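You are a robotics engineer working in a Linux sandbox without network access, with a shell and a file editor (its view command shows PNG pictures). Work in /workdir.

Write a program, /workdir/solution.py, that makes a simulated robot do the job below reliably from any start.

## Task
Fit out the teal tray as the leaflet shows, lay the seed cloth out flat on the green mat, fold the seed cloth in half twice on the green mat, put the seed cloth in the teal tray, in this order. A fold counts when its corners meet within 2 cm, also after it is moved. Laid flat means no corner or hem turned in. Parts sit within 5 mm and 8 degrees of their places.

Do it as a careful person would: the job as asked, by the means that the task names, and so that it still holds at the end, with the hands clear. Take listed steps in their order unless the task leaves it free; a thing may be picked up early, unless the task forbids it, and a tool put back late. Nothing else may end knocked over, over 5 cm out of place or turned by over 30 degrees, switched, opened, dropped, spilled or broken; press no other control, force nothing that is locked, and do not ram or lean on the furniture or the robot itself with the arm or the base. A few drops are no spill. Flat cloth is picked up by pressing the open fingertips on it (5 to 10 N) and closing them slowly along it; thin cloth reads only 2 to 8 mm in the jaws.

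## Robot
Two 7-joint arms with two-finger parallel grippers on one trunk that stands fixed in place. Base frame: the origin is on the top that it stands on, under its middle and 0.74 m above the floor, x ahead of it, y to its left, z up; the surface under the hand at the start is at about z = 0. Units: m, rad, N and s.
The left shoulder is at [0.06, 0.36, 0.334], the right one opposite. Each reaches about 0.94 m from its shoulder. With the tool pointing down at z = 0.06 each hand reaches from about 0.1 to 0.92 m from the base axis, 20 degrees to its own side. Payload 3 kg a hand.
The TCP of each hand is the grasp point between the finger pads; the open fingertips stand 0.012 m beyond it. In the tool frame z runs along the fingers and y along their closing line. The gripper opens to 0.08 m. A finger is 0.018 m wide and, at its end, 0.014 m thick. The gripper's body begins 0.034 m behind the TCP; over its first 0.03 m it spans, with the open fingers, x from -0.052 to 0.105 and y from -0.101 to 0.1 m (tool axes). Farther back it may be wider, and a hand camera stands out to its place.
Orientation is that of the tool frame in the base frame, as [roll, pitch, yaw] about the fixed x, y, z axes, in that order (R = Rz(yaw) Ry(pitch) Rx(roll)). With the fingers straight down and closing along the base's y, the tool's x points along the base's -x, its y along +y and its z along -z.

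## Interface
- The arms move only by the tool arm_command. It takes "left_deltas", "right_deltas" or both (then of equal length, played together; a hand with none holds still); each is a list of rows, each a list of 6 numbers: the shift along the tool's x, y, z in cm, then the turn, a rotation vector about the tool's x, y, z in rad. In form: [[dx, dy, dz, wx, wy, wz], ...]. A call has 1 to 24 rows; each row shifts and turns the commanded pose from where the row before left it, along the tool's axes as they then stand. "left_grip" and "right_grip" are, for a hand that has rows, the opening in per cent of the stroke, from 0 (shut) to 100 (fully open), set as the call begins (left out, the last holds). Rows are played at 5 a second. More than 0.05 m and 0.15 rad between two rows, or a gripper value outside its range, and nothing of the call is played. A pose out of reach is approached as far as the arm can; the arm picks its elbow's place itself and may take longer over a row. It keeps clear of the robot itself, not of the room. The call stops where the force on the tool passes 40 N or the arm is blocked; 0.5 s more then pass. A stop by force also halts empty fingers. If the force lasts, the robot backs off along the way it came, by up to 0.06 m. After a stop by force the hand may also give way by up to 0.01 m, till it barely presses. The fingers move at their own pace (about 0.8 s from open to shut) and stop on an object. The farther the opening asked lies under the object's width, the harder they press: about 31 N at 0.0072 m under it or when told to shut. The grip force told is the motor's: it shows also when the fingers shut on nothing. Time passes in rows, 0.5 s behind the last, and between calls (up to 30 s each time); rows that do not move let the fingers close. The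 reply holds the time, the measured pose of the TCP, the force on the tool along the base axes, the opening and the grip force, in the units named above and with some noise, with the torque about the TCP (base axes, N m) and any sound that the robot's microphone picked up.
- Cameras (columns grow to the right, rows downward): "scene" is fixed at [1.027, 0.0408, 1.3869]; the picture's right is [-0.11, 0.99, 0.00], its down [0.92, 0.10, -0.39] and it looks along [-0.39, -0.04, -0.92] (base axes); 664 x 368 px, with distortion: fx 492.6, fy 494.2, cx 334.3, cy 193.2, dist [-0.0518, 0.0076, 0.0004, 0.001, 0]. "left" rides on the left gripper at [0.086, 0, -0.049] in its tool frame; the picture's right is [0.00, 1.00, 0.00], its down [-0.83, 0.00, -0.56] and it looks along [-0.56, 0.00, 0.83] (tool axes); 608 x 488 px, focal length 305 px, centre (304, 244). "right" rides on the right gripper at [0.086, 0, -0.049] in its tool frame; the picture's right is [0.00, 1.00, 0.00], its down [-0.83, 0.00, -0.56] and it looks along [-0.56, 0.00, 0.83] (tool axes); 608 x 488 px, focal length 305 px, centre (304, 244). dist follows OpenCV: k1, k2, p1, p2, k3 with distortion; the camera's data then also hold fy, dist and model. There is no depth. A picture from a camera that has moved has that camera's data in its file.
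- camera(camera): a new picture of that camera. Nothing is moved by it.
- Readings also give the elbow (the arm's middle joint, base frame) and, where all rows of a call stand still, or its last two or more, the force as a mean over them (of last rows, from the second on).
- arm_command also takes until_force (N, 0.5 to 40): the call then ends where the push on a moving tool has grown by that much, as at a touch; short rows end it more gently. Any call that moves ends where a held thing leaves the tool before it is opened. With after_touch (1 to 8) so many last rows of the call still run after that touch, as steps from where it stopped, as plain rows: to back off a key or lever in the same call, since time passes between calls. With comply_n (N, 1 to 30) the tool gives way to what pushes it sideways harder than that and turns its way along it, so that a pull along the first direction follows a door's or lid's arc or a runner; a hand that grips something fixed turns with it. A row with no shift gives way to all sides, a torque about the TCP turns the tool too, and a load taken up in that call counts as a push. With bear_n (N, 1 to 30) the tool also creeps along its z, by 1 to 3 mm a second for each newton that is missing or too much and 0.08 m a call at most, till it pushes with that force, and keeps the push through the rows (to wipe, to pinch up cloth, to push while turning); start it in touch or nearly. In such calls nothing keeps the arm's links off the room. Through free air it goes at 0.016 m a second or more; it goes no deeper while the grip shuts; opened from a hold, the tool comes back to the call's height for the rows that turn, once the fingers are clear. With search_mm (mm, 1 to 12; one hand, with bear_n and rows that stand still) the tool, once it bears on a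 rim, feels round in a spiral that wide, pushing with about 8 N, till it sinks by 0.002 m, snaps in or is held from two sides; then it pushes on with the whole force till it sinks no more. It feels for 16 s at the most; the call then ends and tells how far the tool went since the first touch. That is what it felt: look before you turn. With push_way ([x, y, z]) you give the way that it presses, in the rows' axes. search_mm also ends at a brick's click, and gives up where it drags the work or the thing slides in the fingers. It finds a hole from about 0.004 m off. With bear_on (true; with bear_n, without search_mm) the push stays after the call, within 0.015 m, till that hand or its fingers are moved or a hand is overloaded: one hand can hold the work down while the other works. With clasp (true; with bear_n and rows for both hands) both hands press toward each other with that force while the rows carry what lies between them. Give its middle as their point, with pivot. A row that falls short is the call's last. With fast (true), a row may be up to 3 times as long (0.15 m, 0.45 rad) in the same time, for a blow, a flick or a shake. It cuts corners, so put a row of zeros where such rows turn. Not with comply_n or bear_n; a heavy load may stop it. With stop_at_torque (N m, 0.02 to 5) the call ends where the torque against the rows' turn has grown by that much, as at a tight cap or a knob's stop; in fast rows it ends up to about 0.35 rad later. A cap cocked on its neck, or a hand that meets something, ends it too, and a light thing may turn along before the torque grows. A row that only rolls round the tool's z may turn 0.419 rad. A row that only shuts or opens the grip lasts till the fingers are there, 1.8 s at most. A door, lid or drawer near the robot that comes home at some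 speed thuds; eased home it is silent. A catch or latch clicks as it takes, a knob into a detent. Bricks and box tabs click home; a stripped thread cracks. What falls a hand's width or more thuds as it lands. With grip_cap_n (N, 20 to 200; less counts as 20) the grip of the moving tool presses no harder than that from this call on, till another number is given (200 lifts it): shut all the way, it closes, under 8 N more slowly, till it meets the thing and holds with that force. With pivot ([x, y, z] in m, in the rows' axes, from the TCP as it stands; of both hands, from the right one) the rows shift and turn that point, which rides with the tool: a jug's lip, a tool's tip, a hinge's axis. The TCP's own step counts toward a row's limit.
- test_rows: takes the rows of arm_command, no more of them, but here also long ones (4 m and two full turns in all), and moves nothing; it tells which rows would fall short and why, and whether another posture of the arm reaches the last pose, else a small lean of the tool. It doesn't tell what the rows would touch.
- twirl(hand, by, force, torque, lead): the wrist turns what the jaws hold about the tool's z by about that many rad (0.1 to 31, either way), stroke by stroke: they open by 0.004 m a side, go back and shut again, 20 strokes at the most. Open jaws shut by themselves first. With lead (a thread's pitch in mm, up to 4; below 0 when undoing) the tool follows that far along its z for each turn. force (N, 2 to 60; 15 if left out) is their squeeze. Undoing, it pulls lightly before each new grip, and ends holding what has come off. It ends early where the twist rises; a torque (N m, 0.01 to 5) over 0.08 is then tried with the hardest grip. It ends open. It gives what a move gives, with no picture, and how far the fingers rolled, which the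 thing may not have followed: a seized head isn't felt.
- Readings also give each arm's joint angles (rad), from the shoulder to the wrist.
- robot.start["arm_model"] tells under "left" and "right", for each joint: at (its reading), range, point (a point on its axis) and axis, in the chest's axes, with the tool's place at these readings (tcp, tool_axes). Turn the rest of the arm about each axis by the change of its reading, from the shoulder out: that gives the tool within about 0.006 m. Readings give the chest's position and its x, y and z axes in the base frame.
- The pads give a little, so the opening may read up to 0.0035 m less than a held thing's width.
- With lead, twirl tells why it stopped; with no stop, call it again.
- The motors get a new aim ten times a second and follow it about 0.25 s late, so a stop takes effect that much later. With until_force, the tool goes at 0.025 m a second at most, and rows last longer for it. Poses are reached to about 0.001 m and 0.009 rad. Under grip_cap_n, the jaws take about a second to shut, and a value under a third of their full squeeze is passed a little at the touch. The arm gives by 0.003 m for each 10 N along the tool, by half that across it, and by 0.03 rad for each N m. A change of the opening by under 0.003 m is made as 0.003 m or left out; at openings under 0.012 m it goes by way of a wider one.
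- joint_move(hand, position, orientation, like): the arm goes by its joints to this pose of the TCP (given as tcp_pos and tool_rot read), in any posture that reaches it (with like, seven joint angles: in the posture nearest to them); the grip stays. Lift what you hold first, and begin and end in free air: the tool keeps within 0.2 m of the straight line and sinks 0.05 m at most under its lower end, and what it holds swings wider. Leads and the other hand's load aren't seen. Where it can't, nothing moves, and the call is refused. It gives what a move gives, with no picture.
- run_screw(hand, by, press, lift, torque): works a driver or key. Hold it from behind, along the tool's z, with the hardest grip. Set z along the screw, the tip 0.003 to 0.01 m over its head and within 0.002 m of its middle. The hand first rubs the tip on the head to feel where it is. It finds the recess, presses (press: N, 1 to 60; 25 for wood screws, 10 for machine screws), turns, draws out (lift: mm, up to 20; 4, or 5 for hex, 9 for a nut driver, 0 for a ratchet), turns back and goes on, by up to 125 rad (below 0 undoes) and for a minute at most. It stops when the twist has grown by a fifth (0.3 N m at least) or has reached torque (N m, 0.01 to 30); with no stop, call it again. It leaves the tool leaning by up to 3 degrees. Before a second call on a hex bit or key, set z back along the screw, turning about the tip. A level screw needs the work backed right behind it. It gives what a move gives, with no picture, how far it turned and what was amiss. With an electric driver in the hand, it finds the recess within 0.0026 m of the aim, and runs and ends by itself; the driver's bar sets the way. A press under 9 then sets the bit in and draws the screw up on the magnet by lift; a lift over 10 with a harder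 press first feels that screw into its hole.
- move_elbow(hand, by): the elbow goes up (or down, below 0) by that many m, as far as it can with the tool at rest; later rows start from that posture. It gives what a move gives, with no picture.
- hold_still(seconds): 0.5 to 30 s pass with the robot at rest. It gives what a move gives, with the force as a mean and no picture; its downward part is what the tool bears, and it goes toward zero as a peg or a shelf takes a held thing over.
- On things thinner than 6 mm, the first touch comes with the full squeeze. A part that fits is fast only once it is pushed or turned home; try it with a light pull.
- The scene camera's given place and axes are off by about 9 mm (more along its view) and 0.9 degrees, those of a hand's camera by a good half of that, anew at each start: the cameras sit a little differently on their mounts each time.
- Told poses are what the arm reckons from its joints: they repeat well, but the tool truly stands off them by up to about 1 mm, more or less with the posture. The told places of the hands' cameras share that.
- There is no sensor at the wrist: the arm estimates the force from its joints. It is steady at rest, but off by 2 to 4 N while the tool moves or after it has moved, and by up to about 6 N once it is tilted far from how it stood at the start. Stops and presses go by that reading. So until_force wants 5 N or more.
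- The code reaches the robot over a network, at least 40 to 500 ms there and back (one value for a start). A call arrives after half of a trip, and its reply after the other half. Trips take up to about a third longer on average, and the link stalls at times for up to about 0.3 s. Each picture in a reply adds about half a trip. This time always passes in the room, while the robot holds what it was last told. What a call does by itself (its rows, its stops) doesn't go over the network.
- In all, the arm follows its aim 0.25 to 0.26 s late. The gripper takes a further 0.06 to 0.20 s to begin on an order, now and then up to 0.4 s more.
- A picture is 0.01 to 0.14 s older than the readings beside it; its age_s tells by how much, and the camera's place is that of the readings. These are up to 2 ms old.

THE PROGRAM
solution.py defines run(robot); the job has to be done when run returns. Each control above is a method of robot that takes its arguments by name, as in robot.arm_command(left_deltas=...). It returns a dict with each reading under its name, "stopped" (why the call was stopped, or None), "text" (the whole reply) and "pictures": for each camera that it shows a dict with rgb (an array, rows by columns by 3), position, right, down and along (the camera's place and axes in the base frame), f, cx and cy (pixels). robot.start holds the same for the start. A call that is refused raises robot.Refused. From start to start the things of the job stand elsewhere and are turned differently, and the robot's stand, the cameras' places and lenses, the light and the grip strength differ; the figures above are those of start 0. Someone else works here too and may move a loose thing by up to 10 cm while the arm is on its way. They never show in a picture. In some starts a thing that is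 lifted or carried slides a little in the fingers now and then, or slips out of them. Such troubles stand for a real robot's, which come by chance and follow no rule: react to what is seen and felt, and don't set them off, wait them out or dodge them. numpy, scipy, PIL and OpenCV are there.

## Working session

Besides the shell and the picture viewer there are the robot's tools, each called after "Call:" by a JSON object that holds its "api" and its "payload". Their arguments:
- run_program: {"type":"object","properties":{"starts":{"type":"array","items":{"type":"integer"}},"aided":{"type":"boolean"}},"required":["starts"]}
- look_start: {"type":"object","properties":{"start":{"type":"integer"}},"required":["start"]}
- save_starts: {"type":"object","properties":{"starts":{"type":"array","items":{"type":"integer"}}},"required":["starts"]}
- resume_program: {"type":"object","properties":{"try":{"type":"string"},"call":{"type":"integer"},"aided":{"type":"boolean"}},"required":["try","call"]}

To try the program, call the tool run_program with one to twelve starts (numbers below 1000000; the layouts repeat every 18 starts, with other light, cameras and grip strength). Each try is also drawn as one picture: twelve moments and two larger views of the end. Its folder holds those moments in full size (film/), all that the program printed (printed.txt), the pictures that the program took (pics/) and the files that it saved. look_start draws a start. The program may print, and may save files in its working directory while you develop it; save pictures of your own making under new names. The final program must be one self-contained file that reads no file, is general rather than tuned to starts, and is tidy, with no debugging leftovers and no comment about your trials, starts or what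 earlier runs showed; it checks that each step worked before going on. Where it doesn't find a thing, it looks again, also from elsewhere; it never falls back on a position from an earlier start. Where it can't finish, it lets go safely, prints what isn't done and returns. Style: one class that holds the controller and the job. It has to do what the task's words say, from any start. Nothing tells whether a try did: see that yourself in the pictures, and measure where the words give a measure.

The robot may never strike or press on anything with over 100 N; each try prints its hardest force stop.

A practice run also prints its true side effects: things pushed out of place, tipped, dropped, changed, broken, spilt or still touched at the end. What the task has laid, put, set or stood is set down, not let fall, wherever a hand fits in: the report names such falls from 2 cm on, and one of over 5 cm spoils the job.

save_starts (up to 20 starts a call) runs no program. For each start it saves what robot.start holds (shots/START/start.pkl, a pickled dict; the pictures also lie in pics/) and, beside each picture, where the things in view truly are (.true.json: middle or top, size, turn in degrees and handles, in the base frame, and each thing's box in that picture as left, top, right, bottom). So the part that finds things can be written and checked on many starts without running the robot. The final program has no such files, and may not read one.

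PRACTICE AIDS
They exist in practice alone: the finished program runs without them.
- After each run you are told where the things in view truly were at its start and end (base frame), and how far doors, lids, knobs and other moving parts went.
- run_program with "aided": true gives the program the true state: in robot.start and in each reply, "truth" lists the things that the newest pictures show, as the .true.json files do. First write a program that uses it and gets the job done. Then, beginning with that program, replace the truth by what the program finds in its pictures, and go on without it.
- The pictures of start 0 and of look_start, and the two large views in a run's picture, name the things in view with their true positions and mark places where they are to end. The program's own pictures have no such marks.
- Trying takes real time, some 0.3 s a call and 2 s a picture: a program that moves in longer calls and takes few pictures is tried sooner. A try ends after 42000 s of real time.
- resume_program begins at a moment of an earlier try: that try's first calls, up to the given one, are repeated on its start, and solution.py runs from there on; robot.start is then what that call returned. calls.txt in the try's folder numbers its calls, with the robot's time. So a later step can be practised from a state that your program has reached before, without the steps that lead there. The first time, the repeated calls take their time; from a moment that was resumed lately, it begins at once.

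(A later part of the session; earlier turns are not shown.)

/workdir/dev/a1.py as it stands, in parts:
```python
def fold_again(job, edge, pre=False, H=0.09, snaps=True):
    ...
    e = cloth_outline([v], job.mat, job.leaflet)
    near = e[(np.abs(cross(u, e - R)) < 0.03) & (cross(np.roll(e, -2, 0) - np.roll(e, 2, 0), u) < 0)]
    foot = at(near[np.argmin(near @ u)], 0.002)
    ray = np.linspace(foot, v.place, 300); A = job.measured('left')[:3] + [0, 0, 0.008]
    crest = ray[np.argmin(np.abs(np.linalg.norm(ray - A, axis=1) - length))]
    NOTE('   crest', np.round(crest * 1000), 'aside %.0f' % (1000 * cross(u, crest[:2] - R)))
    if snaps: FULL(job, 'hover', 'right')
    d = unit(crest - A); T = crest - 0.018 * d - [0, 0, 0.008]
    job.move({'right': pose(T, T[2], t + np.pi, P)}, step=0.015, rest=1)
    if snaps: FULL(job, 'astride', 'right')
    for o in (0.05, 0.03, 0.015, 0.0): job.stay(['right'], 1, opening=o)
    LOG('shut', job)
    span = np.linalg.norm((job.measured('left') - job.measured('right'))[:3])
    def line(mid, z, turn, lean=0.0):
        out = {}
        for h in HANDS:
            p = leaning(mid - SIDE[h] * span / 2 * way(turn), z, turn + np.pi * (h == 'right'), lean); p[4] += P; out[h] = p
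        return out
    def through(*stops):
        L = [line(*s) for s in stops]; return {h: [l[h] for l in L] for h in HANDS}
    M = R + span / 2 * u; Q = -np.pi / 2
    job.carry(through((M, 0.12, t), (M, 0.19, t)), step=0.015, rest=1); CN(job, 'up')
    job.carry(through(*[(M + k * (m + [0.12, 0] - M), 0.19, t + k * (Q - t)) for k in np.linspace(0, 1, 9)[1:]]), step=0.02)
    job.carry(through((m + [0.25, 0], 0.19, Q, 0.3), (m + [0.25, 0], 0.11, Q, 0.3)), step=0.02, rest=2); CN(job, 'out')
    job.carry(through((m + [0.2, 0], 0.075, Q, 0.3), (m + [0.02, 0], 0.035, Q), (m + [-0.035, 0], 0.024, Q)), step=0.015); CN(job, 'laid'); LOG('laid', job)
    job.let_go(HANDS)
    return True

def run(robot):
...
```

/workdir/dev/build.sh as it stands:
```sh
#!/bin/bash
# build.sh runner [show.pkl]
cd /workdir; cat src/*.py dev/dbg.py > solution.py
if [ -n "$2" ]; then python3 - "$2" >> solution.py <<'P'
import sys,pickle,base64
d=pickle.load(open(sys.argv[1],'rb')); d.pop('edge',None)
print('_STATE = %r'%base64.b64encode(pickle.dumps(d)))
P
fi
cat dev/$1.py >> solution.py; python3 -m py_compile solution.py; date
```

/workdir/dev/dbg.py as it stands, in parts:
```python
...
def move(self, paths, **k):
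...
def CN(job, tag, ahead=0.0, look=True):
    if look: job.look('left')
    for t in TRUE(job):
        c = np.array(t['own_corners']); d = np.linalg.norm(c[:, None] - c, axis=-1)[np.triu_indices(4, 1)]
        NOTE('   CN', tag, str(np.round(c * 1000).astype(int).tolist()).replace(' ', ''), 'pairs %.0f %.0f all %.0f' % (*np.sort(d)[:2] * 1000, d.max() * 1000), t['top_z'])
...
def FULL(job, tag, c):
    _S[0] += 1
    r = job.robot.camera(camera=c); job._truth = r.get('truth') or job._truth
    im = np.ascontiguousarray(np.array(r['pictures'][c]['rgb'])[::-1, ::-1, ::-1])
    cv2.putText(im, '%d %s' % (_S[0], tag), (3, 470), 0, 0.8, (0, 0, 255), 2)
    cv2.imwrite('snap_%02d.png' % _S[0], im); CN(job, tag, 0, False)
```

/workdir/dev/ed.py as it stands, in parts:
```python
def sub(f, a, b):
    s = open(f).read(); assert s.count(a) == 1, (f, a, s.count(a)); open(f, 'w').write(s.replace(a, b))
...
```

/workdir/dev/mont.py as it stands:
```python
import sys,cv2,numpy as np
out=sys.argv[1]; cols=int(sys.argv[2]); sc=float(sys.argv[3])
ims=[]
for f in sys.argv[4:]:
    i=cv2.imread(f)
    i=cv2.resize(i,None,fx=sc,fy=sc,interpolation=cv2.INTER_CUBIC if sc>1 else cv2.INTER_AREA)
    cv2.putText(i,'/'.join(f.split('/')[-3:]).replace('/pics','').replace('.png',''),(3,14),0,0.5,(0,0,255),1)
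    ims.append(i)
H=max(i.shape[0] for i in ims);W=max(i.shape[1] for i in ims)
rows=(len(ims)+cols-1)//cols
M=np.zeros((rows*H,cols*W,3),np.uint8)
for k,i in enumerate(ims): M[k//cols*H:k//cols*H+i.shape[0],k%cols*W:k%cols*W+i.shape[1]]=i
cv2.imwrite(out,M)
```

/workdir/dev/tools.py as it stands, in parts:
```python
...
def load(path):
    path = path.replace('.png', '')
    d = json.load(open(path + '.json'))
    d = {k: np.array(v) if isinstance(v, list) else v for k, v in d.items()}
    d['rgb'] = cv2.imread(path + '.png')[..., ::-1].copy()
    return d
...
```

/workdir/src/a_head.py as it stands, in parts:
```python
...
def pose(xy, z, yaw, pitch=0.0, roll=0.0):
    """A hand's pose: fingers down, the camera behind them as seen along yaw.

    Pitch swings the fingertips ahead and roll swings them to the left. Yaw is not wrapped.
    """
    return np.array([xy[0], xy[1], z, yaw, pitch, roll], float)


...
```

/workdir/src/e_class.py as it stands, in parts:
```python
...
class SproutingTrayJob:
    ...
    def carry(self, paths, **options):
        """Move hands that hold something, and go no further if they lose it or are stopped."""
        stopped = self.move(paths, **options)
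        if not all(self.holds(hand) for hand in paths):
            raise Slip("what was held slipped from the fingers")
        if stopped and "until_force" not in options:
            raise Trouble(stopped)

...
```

```bash
cd /workdir && cat src/e_class.py src/h_job.py dev/dbg.py dev/see.sh dev/sum.sh
```

```text
# ---------------------------------------------------------------- room for the hands

def hand_points(p):
    """Points on the hand's body and camera at a pose."""
    local = [np.array(list(product(*(np.linspace(a, b, n) for a, b, n in zip(low, high, counts)))))
             for (low, high), counts in zip(HAND_BOXES, ((3, 9, 3), (7, 3, 3)))]
    return p[:3] + np.vstack(local) @ tool_axes(p).T


def finger_points(p, opening):
    """Points on the ends of the two fingers at a pose."""
    spans = [sign * (opening / 2 + thick) for sign in (-1, 1) for thick in (0.0, 0.007, 0.014)]
    return p[:3] + np.array(list(product((-0.009, 0.0, 0.009), spans, (TIP,)))) @ tool_axes(p).T


def beyond_box(points, place, size):
    """Roughly how far points are beside an upright box."""
    return (np.abs((points[:, :2] - place[:2]) @ turned(place[3])[:2, :2]) - np.array(size[:2]) / 2).max(1)


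def shoulder(hand):
    return np.array([0.06, 0.36 * SIDE[hand]])


def arm_of(hand, p):
    """From the shoulder to the wrist, as seen from above."""
    return p[:2] - 0.3 * tool_axes(p)[:2, 2] - shoulder(hand)


def in_reach(hand, p, margin=0.3):
    """Whether the wrist gets to a pose, and the last joint is in range there."""
    arm = arm_of(hand, p)
    twist = SIDE[hand] * (p[3] - heading(arm))
    return REACH[0] < np.linalg.norm(arm) < REACH[1] and -3.64 + margin < twist < 2.07 - margin


def gap_between(left, right):
    """Roughly the least room between the two hands and forearms."""
    hands, arms = [], []
    for hand, p in zip(HANDS, (left, right)):
        hands.append(hand_points(p))
        wrist = p[:3] - 0.31 * tool_axes(p)[:, 2]
        back = shoulder(hand) - wrist[:2]
        rise = np.interp(np.linalg.norm(back), (0.35, 0.6, 0.8), (1.3, 0.6, 0.15))
        forearm = [wrist + at(unit(back) * d, rise * max(d - 0.09, 0.0)) for d in np.linspace(0, 0.33, 12)]
        housing = wrist + at(0.088 * unit(back) + 0.055 * left_of(unit(back)), 0.0)
        arms.append(np.vstack([np.linspace(p[:3] - 0.13 * tool_axes(p)[:, 2], wrist, 7), forearm, housing]))

    def least(a, b):
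        return np.linalg.norm(a[:, None] - b, axis=-1).min()

    return min(least(*hands) - 0.005, least(*arms) - 0.115,
               least(hands[0], arms[1]) - 0.06, least(hands[1], arms[0]) - 0.06)


def tilt(side, yaw, thickness, opening):
    """The roll that has the fingertip on one side so much higher than the other."""
    return np.sign(cross(way(yaw), side)) * thickness / (max(opening, 0.016) + 0.014)


def closing(opening):
    """The openings by which the jaws close slowly."""
    return [*np.linspace(opening, 0.013, round(opening / 0.009)), 0.0]


def hem_grip(hem, inward, yaw, depth=HEM_DEPTH, opening=HEM_OPENING, thickness=0.0, drag=0.0):
    """A pinch across a hem: one fingertip stays on the cloth, or drags it a little, while the other scrapes the hem up to it."""
    stages = [(pose(hem + (depth - gap / 2 + drag * (1 - gap / opening)) * inward, TIP + 0.01, yaw, 0.0,
                    tilt(inward, yaw, thickness, gap)), gap) for gap in closing(opening)]
    return SimpleNamespace(pose=stages[0][0], opening=opening, stages=stages, astride=False)


def plain_grip(point, yaw, edge=None, pitch=0.0):
    """A pinch that gathers the cloth from both sides; it is astride where both fingertips stand beside the cloth."""
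    p = pose(point, TIP + 0.01, yaw, pitch)
    astride = edge is not None and not any(encloses(edge, tip) for tip in finger_points(p, HEM_OPENING + 0.006))
    return SimpleNamespace(pose=p, opening=HEM_OPENING, stages=[(p, gap) for gap in closing(HEM_OPENING)], astride=astride)


def stroke_to(hem, outward, yaw):
    """The poses of a stroke out over a hem, each with its opening.

    The inner fingertip stays where it is, and the outer one glides a layer higher.
    """
    return [(pose(hem + (opening / 2 - SWEEP_DEPTH) * outward, TIP + 0.003, yaw, 0.0, tilt(outward, yaw, 0.0026, opening)), opening)
            for opening in np.linspace(0.0, STROKE, 4)]


class Trouble(Exception):
    """A step of the job did not work."""


class Slip(Trouble):
    """A hand lost what it held."""


class SproutingTrayJob:
    """The controller and the job."""

    def __init__(self, robot):
        self.robot = robot
        self.state = robot.start
        self.aim = {hand: np.zeros(6) for hand in HANDS}
        self.aim = {hand: self.measured(hand) for hand in HANDS}
        self.gains = {hand: np.ones(3, np.float32) for hand in HANDS}
        self.mounts = {hand: np.zeros(6) for hand in HANDS}
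        self.mat = self.leaflet = self.tray = self.board = self.label = self.clearance = None
        self.laths = []
        self.misses = []
        self.done = 0

    # ------------------------------------------------------------ motion

    def measured(self, hand):
        axes = Rotation.from_euler("xyz", self.state[hand + "_tool_rot"]).as_matrix()
        pitch, roll, yaw = Rotation.from_matrix(axes @ FLIP).as_euler("yxz")
        p = self.state[hand + "_tcp_pos"]
        return pose(p, p[2], self.aim[hand][3] + wrap(yaw - self.aim[hand][3]), -pitch, roll)

    def width(self, hand):
        return self.state[hand + "_gripper_width"]

    def force(self, hand):
        return np.array(self.state.get(hand + "_mean force", self.state[hand + "_force"]))

    def move(self, paths, step=0.045, opening=None, rest=0, **options):
        """Move hands together through their poses; returns why they were stopped, if they were."""
        paths = {hand: np.vstack([self.aim[hand], path]) for hand, path in paths.items()}
        poses = {hand: [path[0]] for hand, path in paths.items()}
        for leg in range(1, len(next(iter(paths.values())))):
            spans = [path[leg] - path[leg - 1] for path in paths.values()]
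            count = max(max(np.linalg.norm(s[:3]) / step, np.hypot(s[3], np.hypot(s[4], s[5])) / 0.125) for s in spans)
            for hand, path in paths.items():
                poses[hand] += list(np.linspace(path[leg - 1], path[leg], max(1, int(np.ceil(count))) + 1)[1:])
        rows = {hand: [self.row(a, b) for a, b in zip(line, line[1:])] + [[0.0] * 6] * rest
                for hand, line in poses.items()}
        if opening is not None:
            options.update({hand + "_grip": float(np.clip(100 * opening / STROKE, 0, 100)) for hand in paths})
        for first in range(0, len(next(iter(rows.values()))), 24):
            self.state = self.robot.arm_command(**{hand + "_deltas": line[first:first + 24]
                                                   for hand, line in rows.items()}, **options)
            for hand, line in poses.items():
                self.aim[hand] = line[min(first + 24, len(line) - 1)]
                reached = self.measured(hand)
                off = np.linalg.norm((reached - self.aim[hand])[:3])
                if self.state["stopped"] or "bear_n" in options or off > (0.002 if rest and not any(rows[hand][:first + 24][-1]) else 0.008):
                    self.aim[hand] = reached
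            if self.state["stopped"]:
                break
        return self.state["stopped"]

    @staticmethod
    def row(start, end):
        axes = tool_axes(start)
        turn = Rotation.from_matrix(axes.T @ tool_axes(end)).as_rotvec()
        return [float(v) for v in (*(100 * (end - start)[:3] @ axes), *turn)]

    def holds(self, hand):
        return self.width(hand) > 0.0008

    def carry(self, paths, **options):
        """Move hands that hold something, and go no further if they lose it or are stopped."""
        stopped = self.move(paths, **options)
        if not all(self.holds(hand) for hand in paths):
            raise Slip("what was held slipped from the fingers")
        if stopped and "until_force" not in options:
            raise Trouble(stopped)

    def stay(self, hands, rows=1, **options):
        return self.move({hand: self.aim[hand] for hand in hands}, rest=rows - 1, **options)

    def unwind(self):
        """Bring raised arms that have wound themselves round at the shoulder back to their plain posture."""
        for hand, p in self.aim.items():
            if abs(self.state[hand + "_joint angles"][2]) > 0.55 and p[2] > 0.16:
                out = SIDE[hand] * heading(arm_of(hand, p))
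                try:
                    self.state = self.robot.joint_move(
                        hand=hand, position=p[:3].tolist(), like=[-out, 0.0, 0.0, 2.2, 0.0, 1.0, SIDE[hand] * p[3] - out],
                        orientation=Rotation.from_matrix(tool_axes(p)).as_euler("xyz").tolist())
                except self.robot.Refused:
                    continue

    def look(self, hand):
        return self.corrected(make_view(self.robot.camera(camera=hand)["pictures"][hand], hand, self.width(hand)))

    def corrected(self, view):
        view.rgb = np.where(view.rgb.min(-1, keepdims=True) > 250, view.rgb, view.rgb * self.gains[view.hand])
        return remounted(view, self.mounts[view.hand])

    def boxes(self, skip=None):
        """The rigid things on the table, as places and sizes of boxes that stand on it."""
        boxes = [(lath, (*LATH[:2], lath_ends(lath)[:, 2].max() + LATH[2] / 2)) for lath in self.laths if lath is not skip]
        if self.board is not None:
            boxes += [(self.board, BOARD)] + [(beside(self.board, (x, 0.0), 0.0), (0.008, BOARD[1], 0.016)) for x in RIBS]
        if self.tray is not None:
            boxes += [(self.tray, (*TRAY[:2], TRAY_FLOOR)), (beside(self.tray, POCKET, 0.0), (0.014, 0.026, 0.034))]
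            for sign in (-1, 1):
                boxes += [(beside(self.tray, (0.113 * sign, 0.0), 0.0), (0.004, *TRAY[1:])),
                          (beside(self.tray, (0.0, 0.113 * sign), 0.0), (TRAY[0], 0.004, TRAY[2]))]
        if self.label is not None and self.label is not skip:
            boxes.append((self.label, (0.01, PLATE[1], self.label[2] + PLATE[2] / 2)))
        return boxes

    def room_at(self, p, opening=None, skip=None):
        """The least room between a hand and the rigid things; its fingers count if an opening is given."""
        points = hand_points(p) if opening is None else np.vstack([hand_points(p), finger_points(p, opening)])
        rooms = [points[:, 1].min() - (self.mat[1] - 0.65)]
        if self.leaflet is not None:
            ahead = points[:, :2] @ self.leaflet.normal - self.leaflet.depth + 0.48 * points[:, 2]
            aside = np.abs(points[:, 1] - self.mat[1]) - 0.28
            rooms.append(np.max([0.9 * ahead, aside, points[:, 2] - 0.27], 0).min())
        rooms += [np.maximum(beyond_box(points, place, size), points[:, 2] - size[2]).min() for place, size in self.boxes(skip)]
        return min(rooms)

    # ------------------------------------------------------------ finding the way about

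    def survey(self):
        """Find the mat, and calibrate both cameras on its edges."""
        self.move({hand: camera_pose((0.44, 0.24 * SIDE[hand]), 0.40, 0.0, -0.3) for hand in HANDS}, opening=STROKE)
        views = [self.look(hand) for hand in HANDS]
        mat = locate_mat(views)
        if mat is None:
            raise Trouble("the green mat was not found")
        for ahead, aside, z, yaw in ((0.0, 0.26, 0.27, 1.57), (0.15, 0.2, 0.32, 2.6)):
            self.move({hand: camera_pose(mat[:2] + [ahead, aside * SIDE[hand]], z, -yaw * SIDE[hand], -0.1)
                       for hand in HANDS})
            views += [self.look(hand) for hand in HANDS]
        self.gains, self.mounts, self.mat, share = calibrate(views, mat)


    # ------------------------------------------------------------ the job

    def handle_cloth(self):
        """Lay the cloth flat, fold it and put it in the tray; what comes out badly is begun afresh."""
        for remaining in reversed(range(FRESH_STARTS)):
            self.done, self.misses = 1, []
            edge = self.lay_flat()
            try:
                self.done = 2
                self.fold(edge)
                self.done = 3
                self.stow()
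                self.done = 4
                return
            except Trouble as trouble:
                NOTE('TROUBLE', trouble)
                if not remaining:
                    raise
                self.unfold()

    def withdraw(self):
        """Set down on the mat whatever a hand still holds, and take both hands clear."""
        for hand in HANDS:
            if self.holds(hand) and self.state[hand + "_grasp_force"] > 5 and self.mat is not None:
                place = pose(self.mat[:2] + [0.02, 0.08 * SIDE[hand]], 0.016, self.aim[hand][3])
                if all(self.aim[hand][2] > 0.04 for hand in HANDS):
                    with suppress(Trouble):
                        self.travel(hand, raised(place, SAFE_HEIGHT))
                self.lower(hand, pose(self.aim[hand], place[2], *self.aim[hand][3:]), 0.1)
                self.release(hand, min(self.width(hand) + 0.03, STROKE))
        self.rise(HANDS)
        self.stay(HANDS, 2, opening=STROKE)

    def work(self):
        try:
            self.survey()
            self.fit_laths()
            self.fit_label()
            self.rise(HANDS)
            NOTE('PARTS DONE')
            self.handle_cloth()
        except (Trouble, self.robot.Refused) as trouble:
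            print(f"Stopped, because {trouble}. Not done: {'; '.join(STEPS[self.done:])}.")
        self.withdraw()


def run(robot):
    SproutingTrayJob(robot).work()

import pickle, time
_T0 = time.time()
_N = [0]
def LOG(tag, job, hands=HANDS):
    s = job.state
    print('%6.1f %-9s' % (s['time'], tag), *['%s %s F%s w%.1f g%.0f |' % (h[0], np.round(np.array(s[h + '_tcp_pos']) * 1000).astype(int), np.round(job.force(h)).astype(int), job.width(h) * 1000, s[h + '_grasp_force']) for h in hands], (s['stopped'] or '')[:110], 'rt%d' % (time.time() - _T0), file=open('log.txt', 'a'))
PASSES = 14; FRESH_STARTS = 1
def NOTE(*a, **k):
    print(*a, file=open('log.txt', 'a'), **k)
_move = SproutingTrayJob.move
def move(self, paths, **k):
    goal = {h: np.atleast_2d(p)[-1].copy() for h, p in paths.items()}
    r = _move(self, paths, **k)
    for h in paths:
        if self.state[h + '_elbow'][0] < -0.035: NOTE('ELBOW', h, self.state[h + '_elbow'], np.round(goal[h], 2))
    if r and 'limit' in r: NOTE('FORCE', k, self.state['text'][:900].replace('\n', ' | '))
    for h in paths:
        off = np.linalg.norm((self.measured(h) - goal[h])[:3])
        if (r or off > 0.008) and 'until_force' not in k and 'bear_n' not in k:
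            NOTE('%6.1f SHORT' % self.state['time'], h, np.round(goal[h], 3), 'off %.0f' % (off * 1000), np.round(self.state[h + '_joint angles'], 2), self.state[h + '_elbow'], (r or '')[:150])
    return r
SproutingTrayJob.move = move
_unw = SproutingTrayJob.unwind
def unwind(self):
    e = {h: np.array(self.state[h + '_joint angles']) for h in HANDS}
    _unw(self)
    for h in HANDS:
        if abs(e[h][2]) > 0.55: NOTE('   unwind', h, np.round(e[h], 2), np.round(self.state[h + '_joint angles'], 2), np.round(1000 * (self.measured(h) - self.aim[h])))
SproutingTrayJob.unwind = unwind
_look = SproutingTrayJob.look
def look(self, hand):
    cam = self.robot.camera
    class R:
        def camera(_, camera):
            r = cam(camera=camera); self._truth = r.get('truth'); return r
    robot, self.robot = self.robot, R()
    try: v = _look(self, hand)
    finally: self.robot = robot
    self._views = getattr(self, '_views', [])[-3:] + [v]
    return v
SproutingTrayJob.look = look
def TRUE(job, name='seed cloth'):
    return [t for t in (getattr(job, '_truth', None) or []) if t['name'] == name]
def SHOW(job, edge, poses={}, text='', dy=0):
    _N[0] += 1
    lo = job.mat[:2] - [0.23, 0.25 - dy]
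    grid = table_grid(lo, job.mat[:2] + [0.23, 0.25 + dy], 0.001)
    a, b = [sample(v.rgb, project(v, at(grid, 0.002))) for v in job._views[-2:]]
    im = np.clip(np.where(grid[..., 1:] > job.mat[1], a, b), 0, 255).astype(np.uint8)
    px = lambda p: (int(round((p[1] - lo[1]) * 1000)), int(round((p[0] - lo[0]) * 1000)))
    if edge is not None:
        for p in edge[::2]: cv2.circle(im, px(p), 0, (0, 0, 255), -1)
        for t in cloth_tips(edge):
            cv2.putText(im, '%d %.1f' % (t.angle, t.corner), px(t.point), 0, 0.4, (0, 0, 160), 1)
        text += ' area %.2f' % (area_of(edge) / CLOTH ** 2)
        sh = shape_of(edge); NOTE('   shape', np.round(sh.lengths * 1000), np.round(sh.angles), np.round([1000 * d for d, _ in sh.dents]))
    for h, p in poses.items():
        d = tool_axes(p)[:2, 1] * 0.022
        cv2.line(im, px(p[:2] - d), px(p[:2] + d), (255, 0, 0) if h == 'left' else (255, 0, 255), 2)
        cv2.line(im, px(p[:2]), px(p[:2] + tool_axes(p)[:2, 0] * 0.05), (255, 0, 0) if h == 'left' else (255, 0, 255), 1)
    tr = TRUE(job)
    for t in tr:
        for k, c in enumerate(t['own_corners']): cv2.circle(im, px(c), 4, (255, 120, 0), 2)
        text += ' open %.2f' % t['lies_open']
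        c = np.array(t['own_corners'])
        NOTE('   corners', np.round(c * 1000).astype(int).tolist(), 'sides', np.round(np.linalg.norm(c - np.roll(c, 1, 0), axis=1) * 1000), t['lies_open'], t['top_z'])
    cv2.putText(im, '%d %s' % (_N[0], text), (3, 452), 0, 0.7, (255, 255, 0), 2)
    cv2.imwrite('show_%02d.png' % _N[0], im[..., ::-1])
    pickle.dump(dict(edge=edge, truth=tr, mat=job.mat, leaflet=job.leaflet, gains=job.gains, mounts=job.mounts, tray=job.tray, board=job.board, laths=job.laths, label=job.label, poses=poses, aim=job.aim), open('show_%02d.pkl' % _N[0], 'wb'))
    NOTE('show', _N[0], text)
def RESUME(robot):
    import base64
    d = pickle.loads(base64.b64decode(_STATE))
    job = SproutingTrayJob.__new__(SproutingTrayJob)
    st = robot.hold_still(seconds=0.5)
    job.__init__(SimpleNamespace(start=st)); job.robot = robot
    for k in ('mat', 'leaflet', 'gains', 'mounts', 'tray', 'aim', 'board', 'laths', 'label'):
        if k in d: setattr(job, k, d[k])
    job.aim = {h: job.measured(h) for h in HANDS}
    job._truth = d['truth']
    if job.tray is not None and len(job.tray) == 3: job.tray = pose(job.tray, 0.0155, job.tray[2])
    return job
_S = [0]
def SNAP(job, tag, cams=HANDS):
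    _S[0] += 1
    ims = []
    for c in cams:
        r = job.robot.camera(camera=c)
        if r.get('truth'): job._truth = r['truth']
        im = np.array(r['pictures'][c]['rgb'])
        im = im[130:450, 104:504] if c != 'scene' else cv2.resize(im, (577, 320))
        ims.append(im)
    im = np.ascontiguousarray(np.hstack(ims)[..., ::-1])
    cv2.putText(im, '%d %s' % (_S[0], tag), (3, 310), 0, 0.6, (0, 0, 255), 2)
    cv2.imwrite('snap_%02d.png' % _S[0], im)
    for t in TRUE(job): NOTE('   snap', _S[0], tag, np.round(np.array(t['own_corners']) * 1000).astype(int).tolist(), t['lies_open'], t['top_z'])
def CORNERS(job):
    return np.array(TRUE(job)[0]['own_corners'])[:, :2]
def TRUE_TRAY(job):
    for st in (job._truth or []), (job.robot.start.get('truth') or []):
        for t in st:
            if t['name'] == 'teal tray' and 'centre' in t:
                yaw = np.radians(t['yaw'] - 90); job.tray = pose(np.array(t['centre'][:2]) + 0.007 * way(yaw), 0.0155, yaw); return
def TRAYERR(job):
    tt = [t for t in TRUE(job, 'teal tray') if 'top' in t]
    NOTE('   tray', np.round(job.tray[:2] * 1000, 1), '%.1f' % np.degrees(job.tray[3]), *[(t['top'], t['yaw']) for t in tt])
def PARTS(job):
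    NOTE('%6.1f round' % job.state['time'], 'board', None if job.board is None else np.round(job.board[:4], 3), 'rt%d' % (time.time() - _T0))
    if job.tray is not None: TRAYERR(job)
    for l in job.laths: NOTE('     lath', np.round(l[:3] * 1000), np.round(np.degrees(l[3:])), None if job.tray is None else slot_of(l, job.tray))
def CN(job, tag, ahead=0.0, look=True):
    if look: job.look('left')
    for t in TRUE(job):
        c = np.array(t['own_corners']); d = np.linalg.norm(c[:, None] - c, axis=-1)[np.triu_indices(4, 1)]
        NOTE('   CN', tag, str(np.round(c * 1000).astype(int).tolist()).replace(' ', ''), 'pairs %.0f %.0f all %.0f' % (*np.sort(d)[:2] * 1000, d.max() * 1000), t['top_z'])
_C = [0]
def CORNERVIEW(job, hand, edge, z):
    _C[0] += 1
    c = four_corners(edge); corner = c[np.argmax(c @ way(-np.pi / 4))]
    t = hem_of(c, 0.0).facing; P = corner + 0.028 * way(t + 0.75 * np.pi)
    job.move({OTHER[hand]: job.rest_pose(OTHER[hand])})
    views = []
    for p in (pose(P, z + 0.07, t + (np.pi if hand == 'right' else -np.pi)), camera_pose(P, z + 0.14, t + (np.pi if hand == 'right' else -np.pi), -0.59), pose(P, z + 0.07, min(t, 0.1 if hand == 'left' else 1) + np.pi / 2)):
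        job.move({hand: [pose(job.aim[hand], 0.2, *job.aim[hand][3:]), pose(p, 0.2, *p[3:]), p]}, rest=1)
        views.append(job.look(hand))
    job.move({hand: pose(job.aim[hand], 0.2, 0.0)})
    for v in views: v.rgb = v.rgb.astype(np.float16)
    pickle.dump(dict(views=[vars(v) for v in views], edge=edge, z=z, truth=TRUE(job), corner=corner, t=t), open('corner_%02d.pkl' % _C[0], 'wb'))
    cv2.imwrite('corner_%02d.png' % _C[0], np.clip(np.hstack([v.rgb[100:420, 124:484] for v in views]), 0, 255).astype(np.uint8)[..., ::-1])
def FULL(job, tag, c):
    _S[0] += 1
    r = job.robot.camera(camera=c); job._truth = r.get('truth') or job._truth
    im = np.ascontiguousarray(np.array(r['pictures'][c]['rgb'])[::-1, ::-1, ::-1])
    cv2.putText(im, '%d %s' % (_S[0], tag), (3, 470), 0, 0.8, (0, 0, 255), 2)
    cv2.imwrite('snap_%02d.png' % _S[0], im); CN(job, tag, 0, False)

#!/bin/bash
cd /workdir; date; d=$(ls -d runs/* | tail -1); echo $d; grep -v -E '^   (corners|shape|unwind|box)|^show' $d/log.txt | sed 's/, /,/g' | cut -c1-150; python3 dev/mont.py v/a.png ${1:-3} ${2:-0.55} $d/snap_*.png
#!/bin/bash
cd /workdir; n=${1:-$(ls -d runs/* | tail -1 | sed 's/runs.//; s/_.*//')}
for d in runs/${n}_*; do echo "== $d: $(grep '^show' $d/log.txt | sed 's/show [0-9]* //; s/ *area / /; s/ open.*//; s/sweep /s/' | tr '\n' ' ' | tr -s ' ')"; grep -E "TROUBLE|CN (${2:-FOLDED|END})|slip |FORCE" $d/log.txt | cut -c1-150; done
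```

```bash
cd /workdir && dev/see.sh 4 0.6
```

```text
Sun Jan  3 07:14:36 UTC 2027
runs/058_start9
 675.7 pressed   l [471   4  15] F[-1  0  5] w44.1 g1 | r [ 460 -376  300] F[ 1  0 -1] w80.0 g0 |  rt12
 682.7 pinch     l [468   4  15] F[0 1 6] w3.2 g41 | r [ 460 -375  300] F[ 1  0 -1] w80.0 g0 |  rt30
 683.7 lifted    l [468   5  26] F[0 0 0] w3.2 g41 | r [ 460 -375  300] F[ 1  0 -1] w80.0 g0 |  rt33
   CN pinched2 [[596,-152,6],[598,159,1],[596,164,9],[600,-145,5]] pairs 8 10 all 316 0.03
   CN mid [[584,-123,6],[581,124,1],[579,128,8],[587,-116,5]] pairs 8 8 all 251 0.097
   crest [609.  -7.  49.] aside -10
   CN hover [[584,-123,6],[581,124,1],[579,128,8],[587,-116,5]] pairs 8 8 all 251 0.097
   CN astride [[584,-123,6],[581,124,1],[579,128,8],[587,-116,5]] pairs 8 8 all 251 0.097
 698.6 shut      l [468   3  90] F[-1  0  0] w3.2 g41 | r [592  -5  46] F[-1  1  0] w4.9 g41 |  rt78
 699.6 SHORT left [ 0.468  0.004  0.19  -0.007  0.15   0.   ] off 91 [ 0.61  0.35  0.08  2.34 -0.66  0.3   1.29] [0.2091,0.2481,0.6019] 
 699.6 SHORT right [ 6.000e-01  3.000e-03  1.900e-01  3.135e+00  1.500e-01 -0.000e+00] off 115 [-0.14  0.95  0.86  1.68 -0.72  1.01 -2.16] [0.3549,-0.
   CN up [[601,-97,4],[599,95,1],[597,99,9],[605,-84,2]] pairs 9 14 all 196 0.105
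 700.5 SHORT left [ 0.63   0.07   0.19  -1.571  0.15   0.   ] off 193 [ 0.59  0.34  0.1   2.34 -0.62  0.33  1.24] [0.207,0.252,0.6049] 
 700.5 SHORT right [ 0.63  -0.062  0.19   1.571  0.15  -0.   ] off 117 [-0.16  0.92  0.87  1.68 -0.69  1.04 -2.15] [0.3499,-0.342,0.4819] 
 701.7 SHORT left [ 0.76   0.07   0.11  -1.571  0.15   0.3  ] off 274 [ 0.5   0.35  0.15  2.3  -0.57  0.35  1.02] [0.216,0.2599,0.6029] 
 701.7 SHORT right [ 0.76  -0.062  0.11   1.571  0.15  -0.3  ] off 150 [-0.19  0.91  0.87  1.67 -0.64  0.99 -2.03] [0.3491,-0.351,0.485] 
   CN out [[637,-64,1],[643,42,1],[644,48,5],[635,-46,4]] pairs 7 18 all 112 0.128
   CN laid [[461,-77,1],[584,-80,1],[592,-84,6],[475,-75,1]] pairs 10 14 all 131 0.048
 709.8 laid      l [475  70  25] F[ 1 -3  3] w3.2 g41 | r [475 -62  26] F[2 2 2] w4.1 g41 |  rt134
   CN FOLDED [[468,-81,5],[591,-79,1],[601,-79,8],[482,-78,3]] pairs 12 14 all 133 0.025
   CN free [[468,-81,5],[591,-79,1],[601,-79,8],[482,-78,3]] pairs 12 14 all 133 0.025
```

View /workdir/v/a.png

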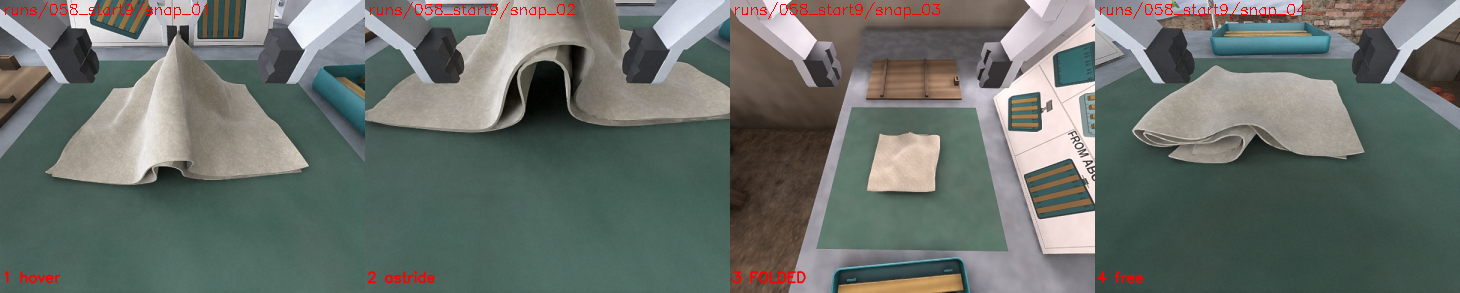

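```bash
cd /workdir && grep SHORT runs/058_start9/log.txt | cut -c1-330; tail -22 runs/058_start9/calls.txt | cut -c1-400; ls runs/058_start9 runs/058_start9/film; cat src/a_head.py
```

```text
 699.6 SHORT left [ 0.468  0.004  0.19  -0.007  0.15   0.   ] off 91 [ 0.61  0.35  0.08  2.34 -0.66  0.3   1.29] [0.2091, 0.2481, 0.6019] 
 699.6 SHORT right [ 6.000e-01  3.000e-03  1.900e-01  3.135e+00  1.500e-01 -0.000e+00] off 115 [-0.14  0.95  0.86  1.68 -0.72  1.01 -2.16] [0.3549, -0.34, 0.4731] 
 700.5 SHORT left [ 0.63   0.07   0.19  -1.571  0.15   0.   ] off 193 [ 0.59  0.34  0.1   2.34 -0.62  0.33  1.24] [0.207, 0.252, 0.6049] 
 700.5 SHORT right [ 0.63  -0.062  0.19   1.571  0.15  -0.   ] off 117 [-0.16  0.92  0.87  1.68 -0.69  1.04 -2.15] [0.3499, -0.342, 0.4819] 
 701.7 SHORT left [ 0.76   0.07   0.11  -1.571  0.15   0.3  ] off 274 [ 0.5   0.35  0.15  2.3  -0.57  0.35  1.02] [0.216, 0.2599, 0.6029] 
 701.7 SHORT right [ 0.76  -0.062  0.11   1.571  0.15  -0.3  ] off 150 [-0.19  0.91  0.87  1.67 -0.64  0.99 -2.03] [0.3491, -0.351, 0.485] 
417 694.6 s arm_command
418 695.6 s arm_command
419 696.8 s arm_command
420 698.6 s arm_command
421 699.6 s arm_command
422 699.6 s camera
423 700.5 s arm_command
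424 701.7 s arm_command
425 701.8 s camera
426 707.2 s arm_command
427 709.8 s arm_command
428 709.9 s camera
429 712.2 s arm_command
430 713.6 s arm_command
431 716.2 s arm_command
432 716.3 s camera
433 716.4 s camera
434 720.5 s joint_move
435 723.3 s joint_move
436 723.6 s camera
437 725.7 s arm_command
438 725.8 s camera
runs/058_start9:
calls.txt
film
film.png
log.txt
pics
printed.txt
show_01.pkl
show_01.png
snap_01.png
snap_02.png
snap_03.png
snap_04.png
solution.py

runs/058_start9/film:
00_663s.png
01_663s.png
02_663s.png
03_699s.png
04_699s.png
05_699s.png
06_699s.png
07_699s.png
08_699s.png
09_726s.png
10_726s.png
11_726s.png
"""Fit out the sprouting tray, lay the seed cloth flat, fold it twice and put it in the tray."""
from contextlib import suppress
from itertools import combinations, product
from types import SimpleNamespace

import cv2
import numpy as np
from scipy.optimize import least_squares
from scipy.spatial.transform import Rotation

HANDS = ("left", "right")
SIDE = {"left": 1.0, "right": -1.0}
OTHER = {"left": "right", "right": "left"}
UP = np.array([0.0, 0.0, 1.0])

# The hand, in its tool frame (m).
TIP = 0.012
STROKE = 0.08
CAMERA_MOUNT = np.array([0.086, 0.0, -0.049])
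FLIP = np.diag([-1.0, 1.0, -1.0])
HAND_BOXES = (((-0.034, -0.101, -0.12), (0.034, 0.101, -0.034)),
              ((-0.052, -0.025, -0.12), (0.105, 0.025, -0.034)))
# From the shoulder to the wrist: any nearer, and the elbow swings back to the wall.
REACH = (0.35, 0.79)
SAFE_HEIGHT = 0.17
# Nearer to its shoulder than this, an arm is too stiff to press gently on the table.
STIFF_RANGE = 0.425

# The things of the job (m).
CLOTH = 0.313
LAYER = 0.0012
TRAY = np.array([0.229, 0.229, 0.031])
TRAY_FLOOR = 0.004
SLOTS = (0.078, 0.026, -0.026, -0.078)
POCKET = np.array([-0.1218, 0.0])
POCKET_FLOOR = 0.012
POCKET_THROAT = 0.0295
BOARD = np.array([0.3, 0.2, 0.008])
RIBS = (-0.04, 0.1)
HOLDER = np.array([-0.1395, 0.03])
LATH = np.array([0.218, 0.024, 0.012])
PLATE = np.array([0.002, 0.056, 0.032])
STAKE = np.array([0.002, 0.014, 0.05])
PLATE_HEIGHT = STAKE[2] + PLATE[2] / 2

# A pinch across a hem: how far inside it the inner fingertip stands, and the opening (m).
HEM_DEPTH = 0.034
HEM_OPENING = 0.044
# The same for a pinch across the spine of the folded cloth.
SPINE_DEPTH = 0.06
SPINE_OPENING = 0.068
# How far inside a hem the shut fingers stand as they begin to smooth it out.
SWEEP_DEPTH = 0.085

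# The second fold is gripped so far ahead of its hem's middle, and two layers read at least so thick (m).
FOLD_ASIDE = 0.01
TWO_LAYERS = 0.003

STEPS = ("fit out the tray", "lay the cloth flat", "fold the cloth twice", "put the cloth in the tray")
# How often a thing is tried: failures in a row, rounds of looking for laths, passes and
# sweeps in laying the cloth flat, and fresh starts with the cloth.
GIVE_UP = 4
ROUNDS = 16
PASSES = 24
SWEEPS = 6
FRESH_STARTS = 5

# The mat's colour as log(G/R), log(G/B); every picture is balanced to it.
MAT_CHROMA = np.array([0.27, 0.16])


# ---------------------------------------------------------------- geometry

def unit(v):
    v = np.asarray(v, float)
    return v / np.maximum(np.linalg.norm(v, axis=-1, keepdims=True), 1e-12)


def wrap(angle, period=2 * np.pi):
    return (angle + period / 2) % period - period / 2


def ramp(values, low, high):
    return np.clip((values - low) / (high - low), 0, 1)


def heading(v):
    return float(np.arctan2(v[1], v[0]))


def way(angle):
    return np.array([np.cos(angle), np.sin(angle)])


def cross(a, b):
    return a[..., 0] * b[..., 1] - a[..., 1] * b[..., 0]


def at(xy, z):
    xy = np.asarray(xy, float)[..., :2]
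    return np.concatenate([xy, np.broadcast_to(z, xy.shape[:-1])[..., None]], -1)


def turned(yaw, pitch=0.0, roll=0.0):
    return Rotation.from_euler("xyz", [roll, pitch, yaw]).as_matrix()


def pose(xy, z, yaw, pitch=0.0, roll=0.0):
    """A hand's pose: fingers down, the camera behind them as seen along yaw.

    Pitch swings the fingertips ahead and roll swings them to the left. Yaw is not wrapped.
    """
    return np.array([xy[0], xy[1], z, yaw, pitch, roll], float)


def leaning(xy, z, yaw, lean):
    """A pose whose fingertips are swung away from the robot, whatever its yaw."""
    return pose(xy, z, yaw, lean * np.cos(yaw), -lean * np.sin(yaw))


def tool_axes(p):
    return Rotation.from_euler("yxz", [-p[4], p[5], p[3]]).as_matrix() @ FLIP


def raised(p, by):
    return p + [0, 0, by, 0, 0, 0]


def shifted(p, by):
    return p + [by[0], by[1], 0, 0, 0, 0]


def left_of(v):
    return np.array([-v[1], v[0]])


def beside(place, offset, z):
    """The upright place at an offset in a thing's own level axes."""
    return pose(place[:2] + turned(place[3])[:2, :2] @ offset, z, place[3])


def bringing(held, goal):
    """The hand's pose that has a thing at a goal, given the thing's place in the hand's upright axes."""
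    p = pose(goal, goal[2], goal[3] - held[3], held[4] - goal[4], goal[5])
    p[:3] -= tool_axes(p) @ FLIP @ held[:3]
    return p


def camera_pose(xy, z, yaw, pitch=0.0, roll=0.0):
    """The pose that puts a hand's camera at a point."""
    p = pose(xy, z, yaw, pitch, roll)
    p[:3] -= tool_axes(p) @ CAMERA_MOUNT
    return p


def outline(corners, spacing, inset=0.0):
    """Points along a level polygon (anticlockwise), with their tangents and outward normals."""
    points, tangents = [], []
    for a, b in zip(corners, np.roll(corners, -1, 0)):
        length = np.linalg.norm(b - a)
        steps = np.linspace(inset, length - inset, spacing)[:, None]
        points.append(a + steps * unit(b - a))
        tangents.append(np.tile(unit(b - a), (spacing, 1)))
    tangents = np.vstack(tangents)
    return np.vstack(points), tangents, np.cross(tangents, UP)


def rectangle(centre, yaw, length, width, z=0.0):
    signs = np.array([[-1, -1], [1, -1], [1, 1], [-1, 1]])
    return at(np.asarray(centre)[:2] + (signs * [length / 2, width / 2]) @ turned(yaw)[:2, :2].T, z)
```

```bash
cd /workdir && python3 - <<'E'
import pickle,glob
f=sorted(glob.glob('shots/*/start.pkl'))[0]
d=pickle.load(open(f,'rb'))
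m=d['arm_model']['left']
print(type(m), m.keys() if isinstance(m,dict) else len(m))
print(m)
E
cat dev/ed.py; sed -i "s/(r or '')\[:150\])/(r or '')[:150], '||', ' '.join(l for l in self.state['text'].split('\\\\n') if not l.startswith(('left_','right_','time','chest')))[:400])/" dev/dbg.py; grep -n SHORT dev/dbg.py; dev/build.sh a1 runs/055_start9/show_09.pkl
```

```text
<class 'dict'> dict_keys(['at', 'range', 'point', 'axis', 'slides', 'tcp', 'tool_axes'])
{'at': [0.23108, -0.07487, 0.08482, 2.36178, 0.00855, 0.85399, 0.30962], 'range': [[-2.86234, 2.86234], [-1.72788, 1.72788], [-2.86234, 2.86234], [0.10472, 3.03687], [-2.86234, 2.86234], [-0.57596, 3.12414], [-3.64774, 2.07694]], 'point': [[0.06, 0.36, 0.0], [0.06, 0.36, 0.0], [0.037, 0.3654, 0.3151], [0.1152, 0.3398, 0.3213], [0.4423, 0.2342, 0.1314], [0.4423, 0.2342, 0.1314], [0.5262, 0.2074, 0.0244]], 'axis': [[0.0, 0.0, -1.0], [0.229, 0.9734, 0.0], [0.0728, -0.0171, -0.9972], [0.3105, 0.9506, 0.0063], [-0.7182, 0.2302, 0.6567], [0.3052, 0.9523, -0.0001], [-0.0003, 0.0002, 1.0]], 'slides': [False, False, False, False, False, False, False], 'tcp': [0.5262, 0.2073, -0.0756], 'tool_axes': [[-1.0, 0.0005, -0.0003], [0.0005, 1.0, -0.0002], [0.0003, -0.0002, -1.0]]}
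def sub(f, a, b):
    s = open(f).read(); assert s.count(a) == 1, (f, a, s.count(a)); open(f, 'w').write(s.replace(a, b))
def between(f, a, b, new):
    s = open(f).read(); assert s.count(a) == 1, (f, a, s.count(a)); i = s.index(a); j = len(s) if b is None else s.index(b, i + 1)
    open(f, 'w').write(s[:i] + new + s[j:])
A, B, C, D, E, F, G = ['/workdir/src/' + n + '.py' for n in ('a_head', 'b_vision', 'c_parts_vision', 'd_cloth_vision', 'e_class', 'f_parts', 'g_cloth')]
DBG = '/workdir/dev/dbg.py'
21:            NOTE('%6.1f SHORT' % self.state['time'], h, np.round(goal[h], 3), 'off %.0f' % (off * 1000), np.round(self.state[h + '_joint angles'], 2), self.state[h + '_elbow'], (r or '')[:150], '||', ' '.join(l for l in self.state['text'].split('\n') if not l.startswith(('left_','right_','time','chest')))[:400])
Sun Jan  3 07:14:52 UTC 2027
```

View /workdir/runs/058_start9/film/03_699s.png

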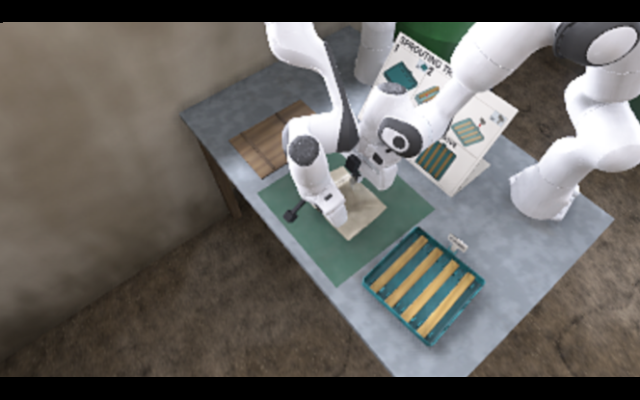

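```bash
cd /workdir && python3 - <<'E'
import sys; sys.path.insert(0,'dev')
from ed import *
f='dev/fold2.py'
sub(f,"job.move({'right': pose(T, T[2], t + np.pi, P)}, step=0.015, rest=1)","job.move({'right': pose(T, T[2], t + np.pi, 0.4)}, step=0.015, rest=1)")
sub(f,"def line(mid, z, turn, lean=0.0):","def line(mid, z, turn, lean=0.0, P=P):")
sub(f,"through((M, 0.12, t), (M, 0.19, t))","through((M, 0.12, t, 0, 0.35), (M, 0.19, t, 0, 0.35))")
sub(f,"0.19, t + k * (Q - t)) for","0.19, t + k * (Q - t), 0, 0.35 - 0.2 * k * k) for")
sub(f,"    job.carry(through((m + [0.25, 0], 0.19","    CN(job, 'turned'); FULL(job, 'turned', 'right')\n    job.carry(through((m + [0.25, 0], 0.19")
s=open('dev/a1.py').read()
open('dev/a1_run.py','w').write(s[s.index('\ndef run(robot)'):])
E
cat dev/fold2.py dev/a1_run.py > dev/a1.py; dev/build.sh a1 runs/055_start9/show_09.pkl
```

```text
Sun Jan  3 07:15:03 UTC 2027
```

Call:
{"api": "resume_program", "payload": {"try": "055_start9", "call": 395, "aided": true}}

```text
start 9: the program ran to its end; ended at 732 s after 43 calls; force stops 0; side effects: none; picture: runs/059_start9/film.png
truly, at the start (base frame, m): teal tray middle [0.514, 0.329, 0.016], turned 95.0 degrees; bamboo lath middle [0.581, -0.47, 0.011], turned -138.0 degrees; bamboo lath middle [0.539, -0.342, 0.022], turned 90.0 degrees; bamboo lath middle [0.539, -0.288, 0.022], turned 90.0 degrees; bamboo lath middle [0.509, -0.213, 0.016], turned 76.0 degrees; white seed label middle [0.37, -0.286, 0.049], turned 90.0 degrees; seed cloth middle [0.452, -0.017, 0.021], its own corners [[0.558, -0.043, 0.018], [0.473, -0.025, 0.001], [0.359, -0.014, 0.001], [0.484, -0.042, 0.034]], 17% lying open; green mat top [0.51, 0.005, 0.0], turned 90.0 degrees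; teal tray top [0.521, 0.33, 0.016], turned 95.0 degrees; parts board middle [0.509, -0.315, 0.014], turned 90.0 degrees; leaflet middle [0.163, -0.013, 0.133], turned 91.0 degrees
truly, at the end (base frame, m): teal tray middle [0.514, 0.329, 0.016], turned 95.0 degrees; bamboo lath middle [0.528, 0.253, 0.01], turned -85.0 degrees; bamboo lath middle [0.524, 0.304, 0.01], turned 95.0 degrees; bamboo lath middle [0.518, 0.356, 0.01], turned 95.0 degrees; bamboo lath middle [0.511, 0.407, 0.01], turned 96.0 degrees; white seed label middle [0.399, 0.318, 0.053], turned 94.0 degrees; seed cloth middle [0.526, -0.007, 0.004], its own corners [[0.595, -0.089, 0.001], [0.599, -0.084, 0.005], [0.599, -0.088, 0.013], [0.572, -0.091, 0.002]], 27% lying open; green mat top [0.51, 0.005, 0.0], turned 90.0 degrees; teal tray top [0.521, 0.33, 0.016], turned 95.0 degrees; parts board middle [0.509, -0.315, 0.014], turned 90.0 degrees; leaflet middle [0.163, -0.013, 0.133], turned 91.0 degrees
```

```bash
cd /workdir && dev/see.sh 3 0.6;  grep SHORT $(ls -d runs/* | tail -1)/log.txt | cut -c140-500
```

```text
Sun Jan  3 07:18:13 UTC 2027
runs/059_start9
 675.7 pressed   l [470   4  15] F[-1  0  5] w44.1 g0 | r [ 460 -376  300] F[ 1  0 -1] w80.0 g0 |  rt10
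 683.0 pinch     l [468   4  15] F[-1  0  6] w3.2 g41 | r [ 460 -376  300] F[ 1  0 -1] w80.0 g0 |  rt27
 684.0 lifted    l [468   5  27] F[0 0 0] w3.2 g41 | r [ 460 -375  300] F[ 1  0 -1] w80.0 g0 |  rt29
   CN pinched2 [[597,-152,7],[597,159,1],[596,163,9],[601,-145,5]] pairs 8 9 all 315 0.03
   CN mid [[583,-125,7],[583,125,1],[582,129,8],[586,-117,5]] pairs 8 9 all 254 0.096
   crest [609.  -5.  47.] aside -8
   CN hover [[583,-125,7],[583,125,1],[582,129,8],[586,-117,5]] pairs 8 9 all 254 0.096
   CN astride [[583,-125,7],[583,125,1],[582,129,8],[586,-117,5]] pairs 8 9 all 254 0.096
 702.0 shut      l [469   3  90] F[-1  0  1] w3.2 g40 | r [593  -3  44] F[ 1  0 -2] w7.8 g15 |  rt76
   CN up [[614,-39,58],[603,-8,53],[623,17,58],[605,-42,77]] pairs 21 32 all 65 0.209
   CN turned [[604,-85,53],[614,-72,48],[640,-91,56],[607,-78,69]] pairs 17 18 all 38 0.206
   CN turned [[602,-84,52],[613,-71,47],[638,-90,55],[608,-78,69]] pairs 18 19 all 37 0.206
   CN out [[741,-87,-27],[752,-73,-32],[776,-95,-20],[746,-78,-11]] pairs 18 19 all 37 0.125
   CN laid [[595,-88,1],[599,-84,5],[599,-87,12],[571,-91,2]] pairs 7 8 all 30 0.042
 718.0 laid      l [475  70  25] F[ 1 -1  3] w3.2 g40 | r [476 -62  25] F[1 0 3] w6.4 g9 |  rt137
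   CN FOLDED [[595,-89,1],[599,-84,5],[599,-88,13],[572,-91,2]] pairs 8 9 all 29 0.018
   CN free [[595,-89,1],[599,-84,5],[599,-88,13],[572,-91,2]] pairs 8 9 all 29 0.018
```

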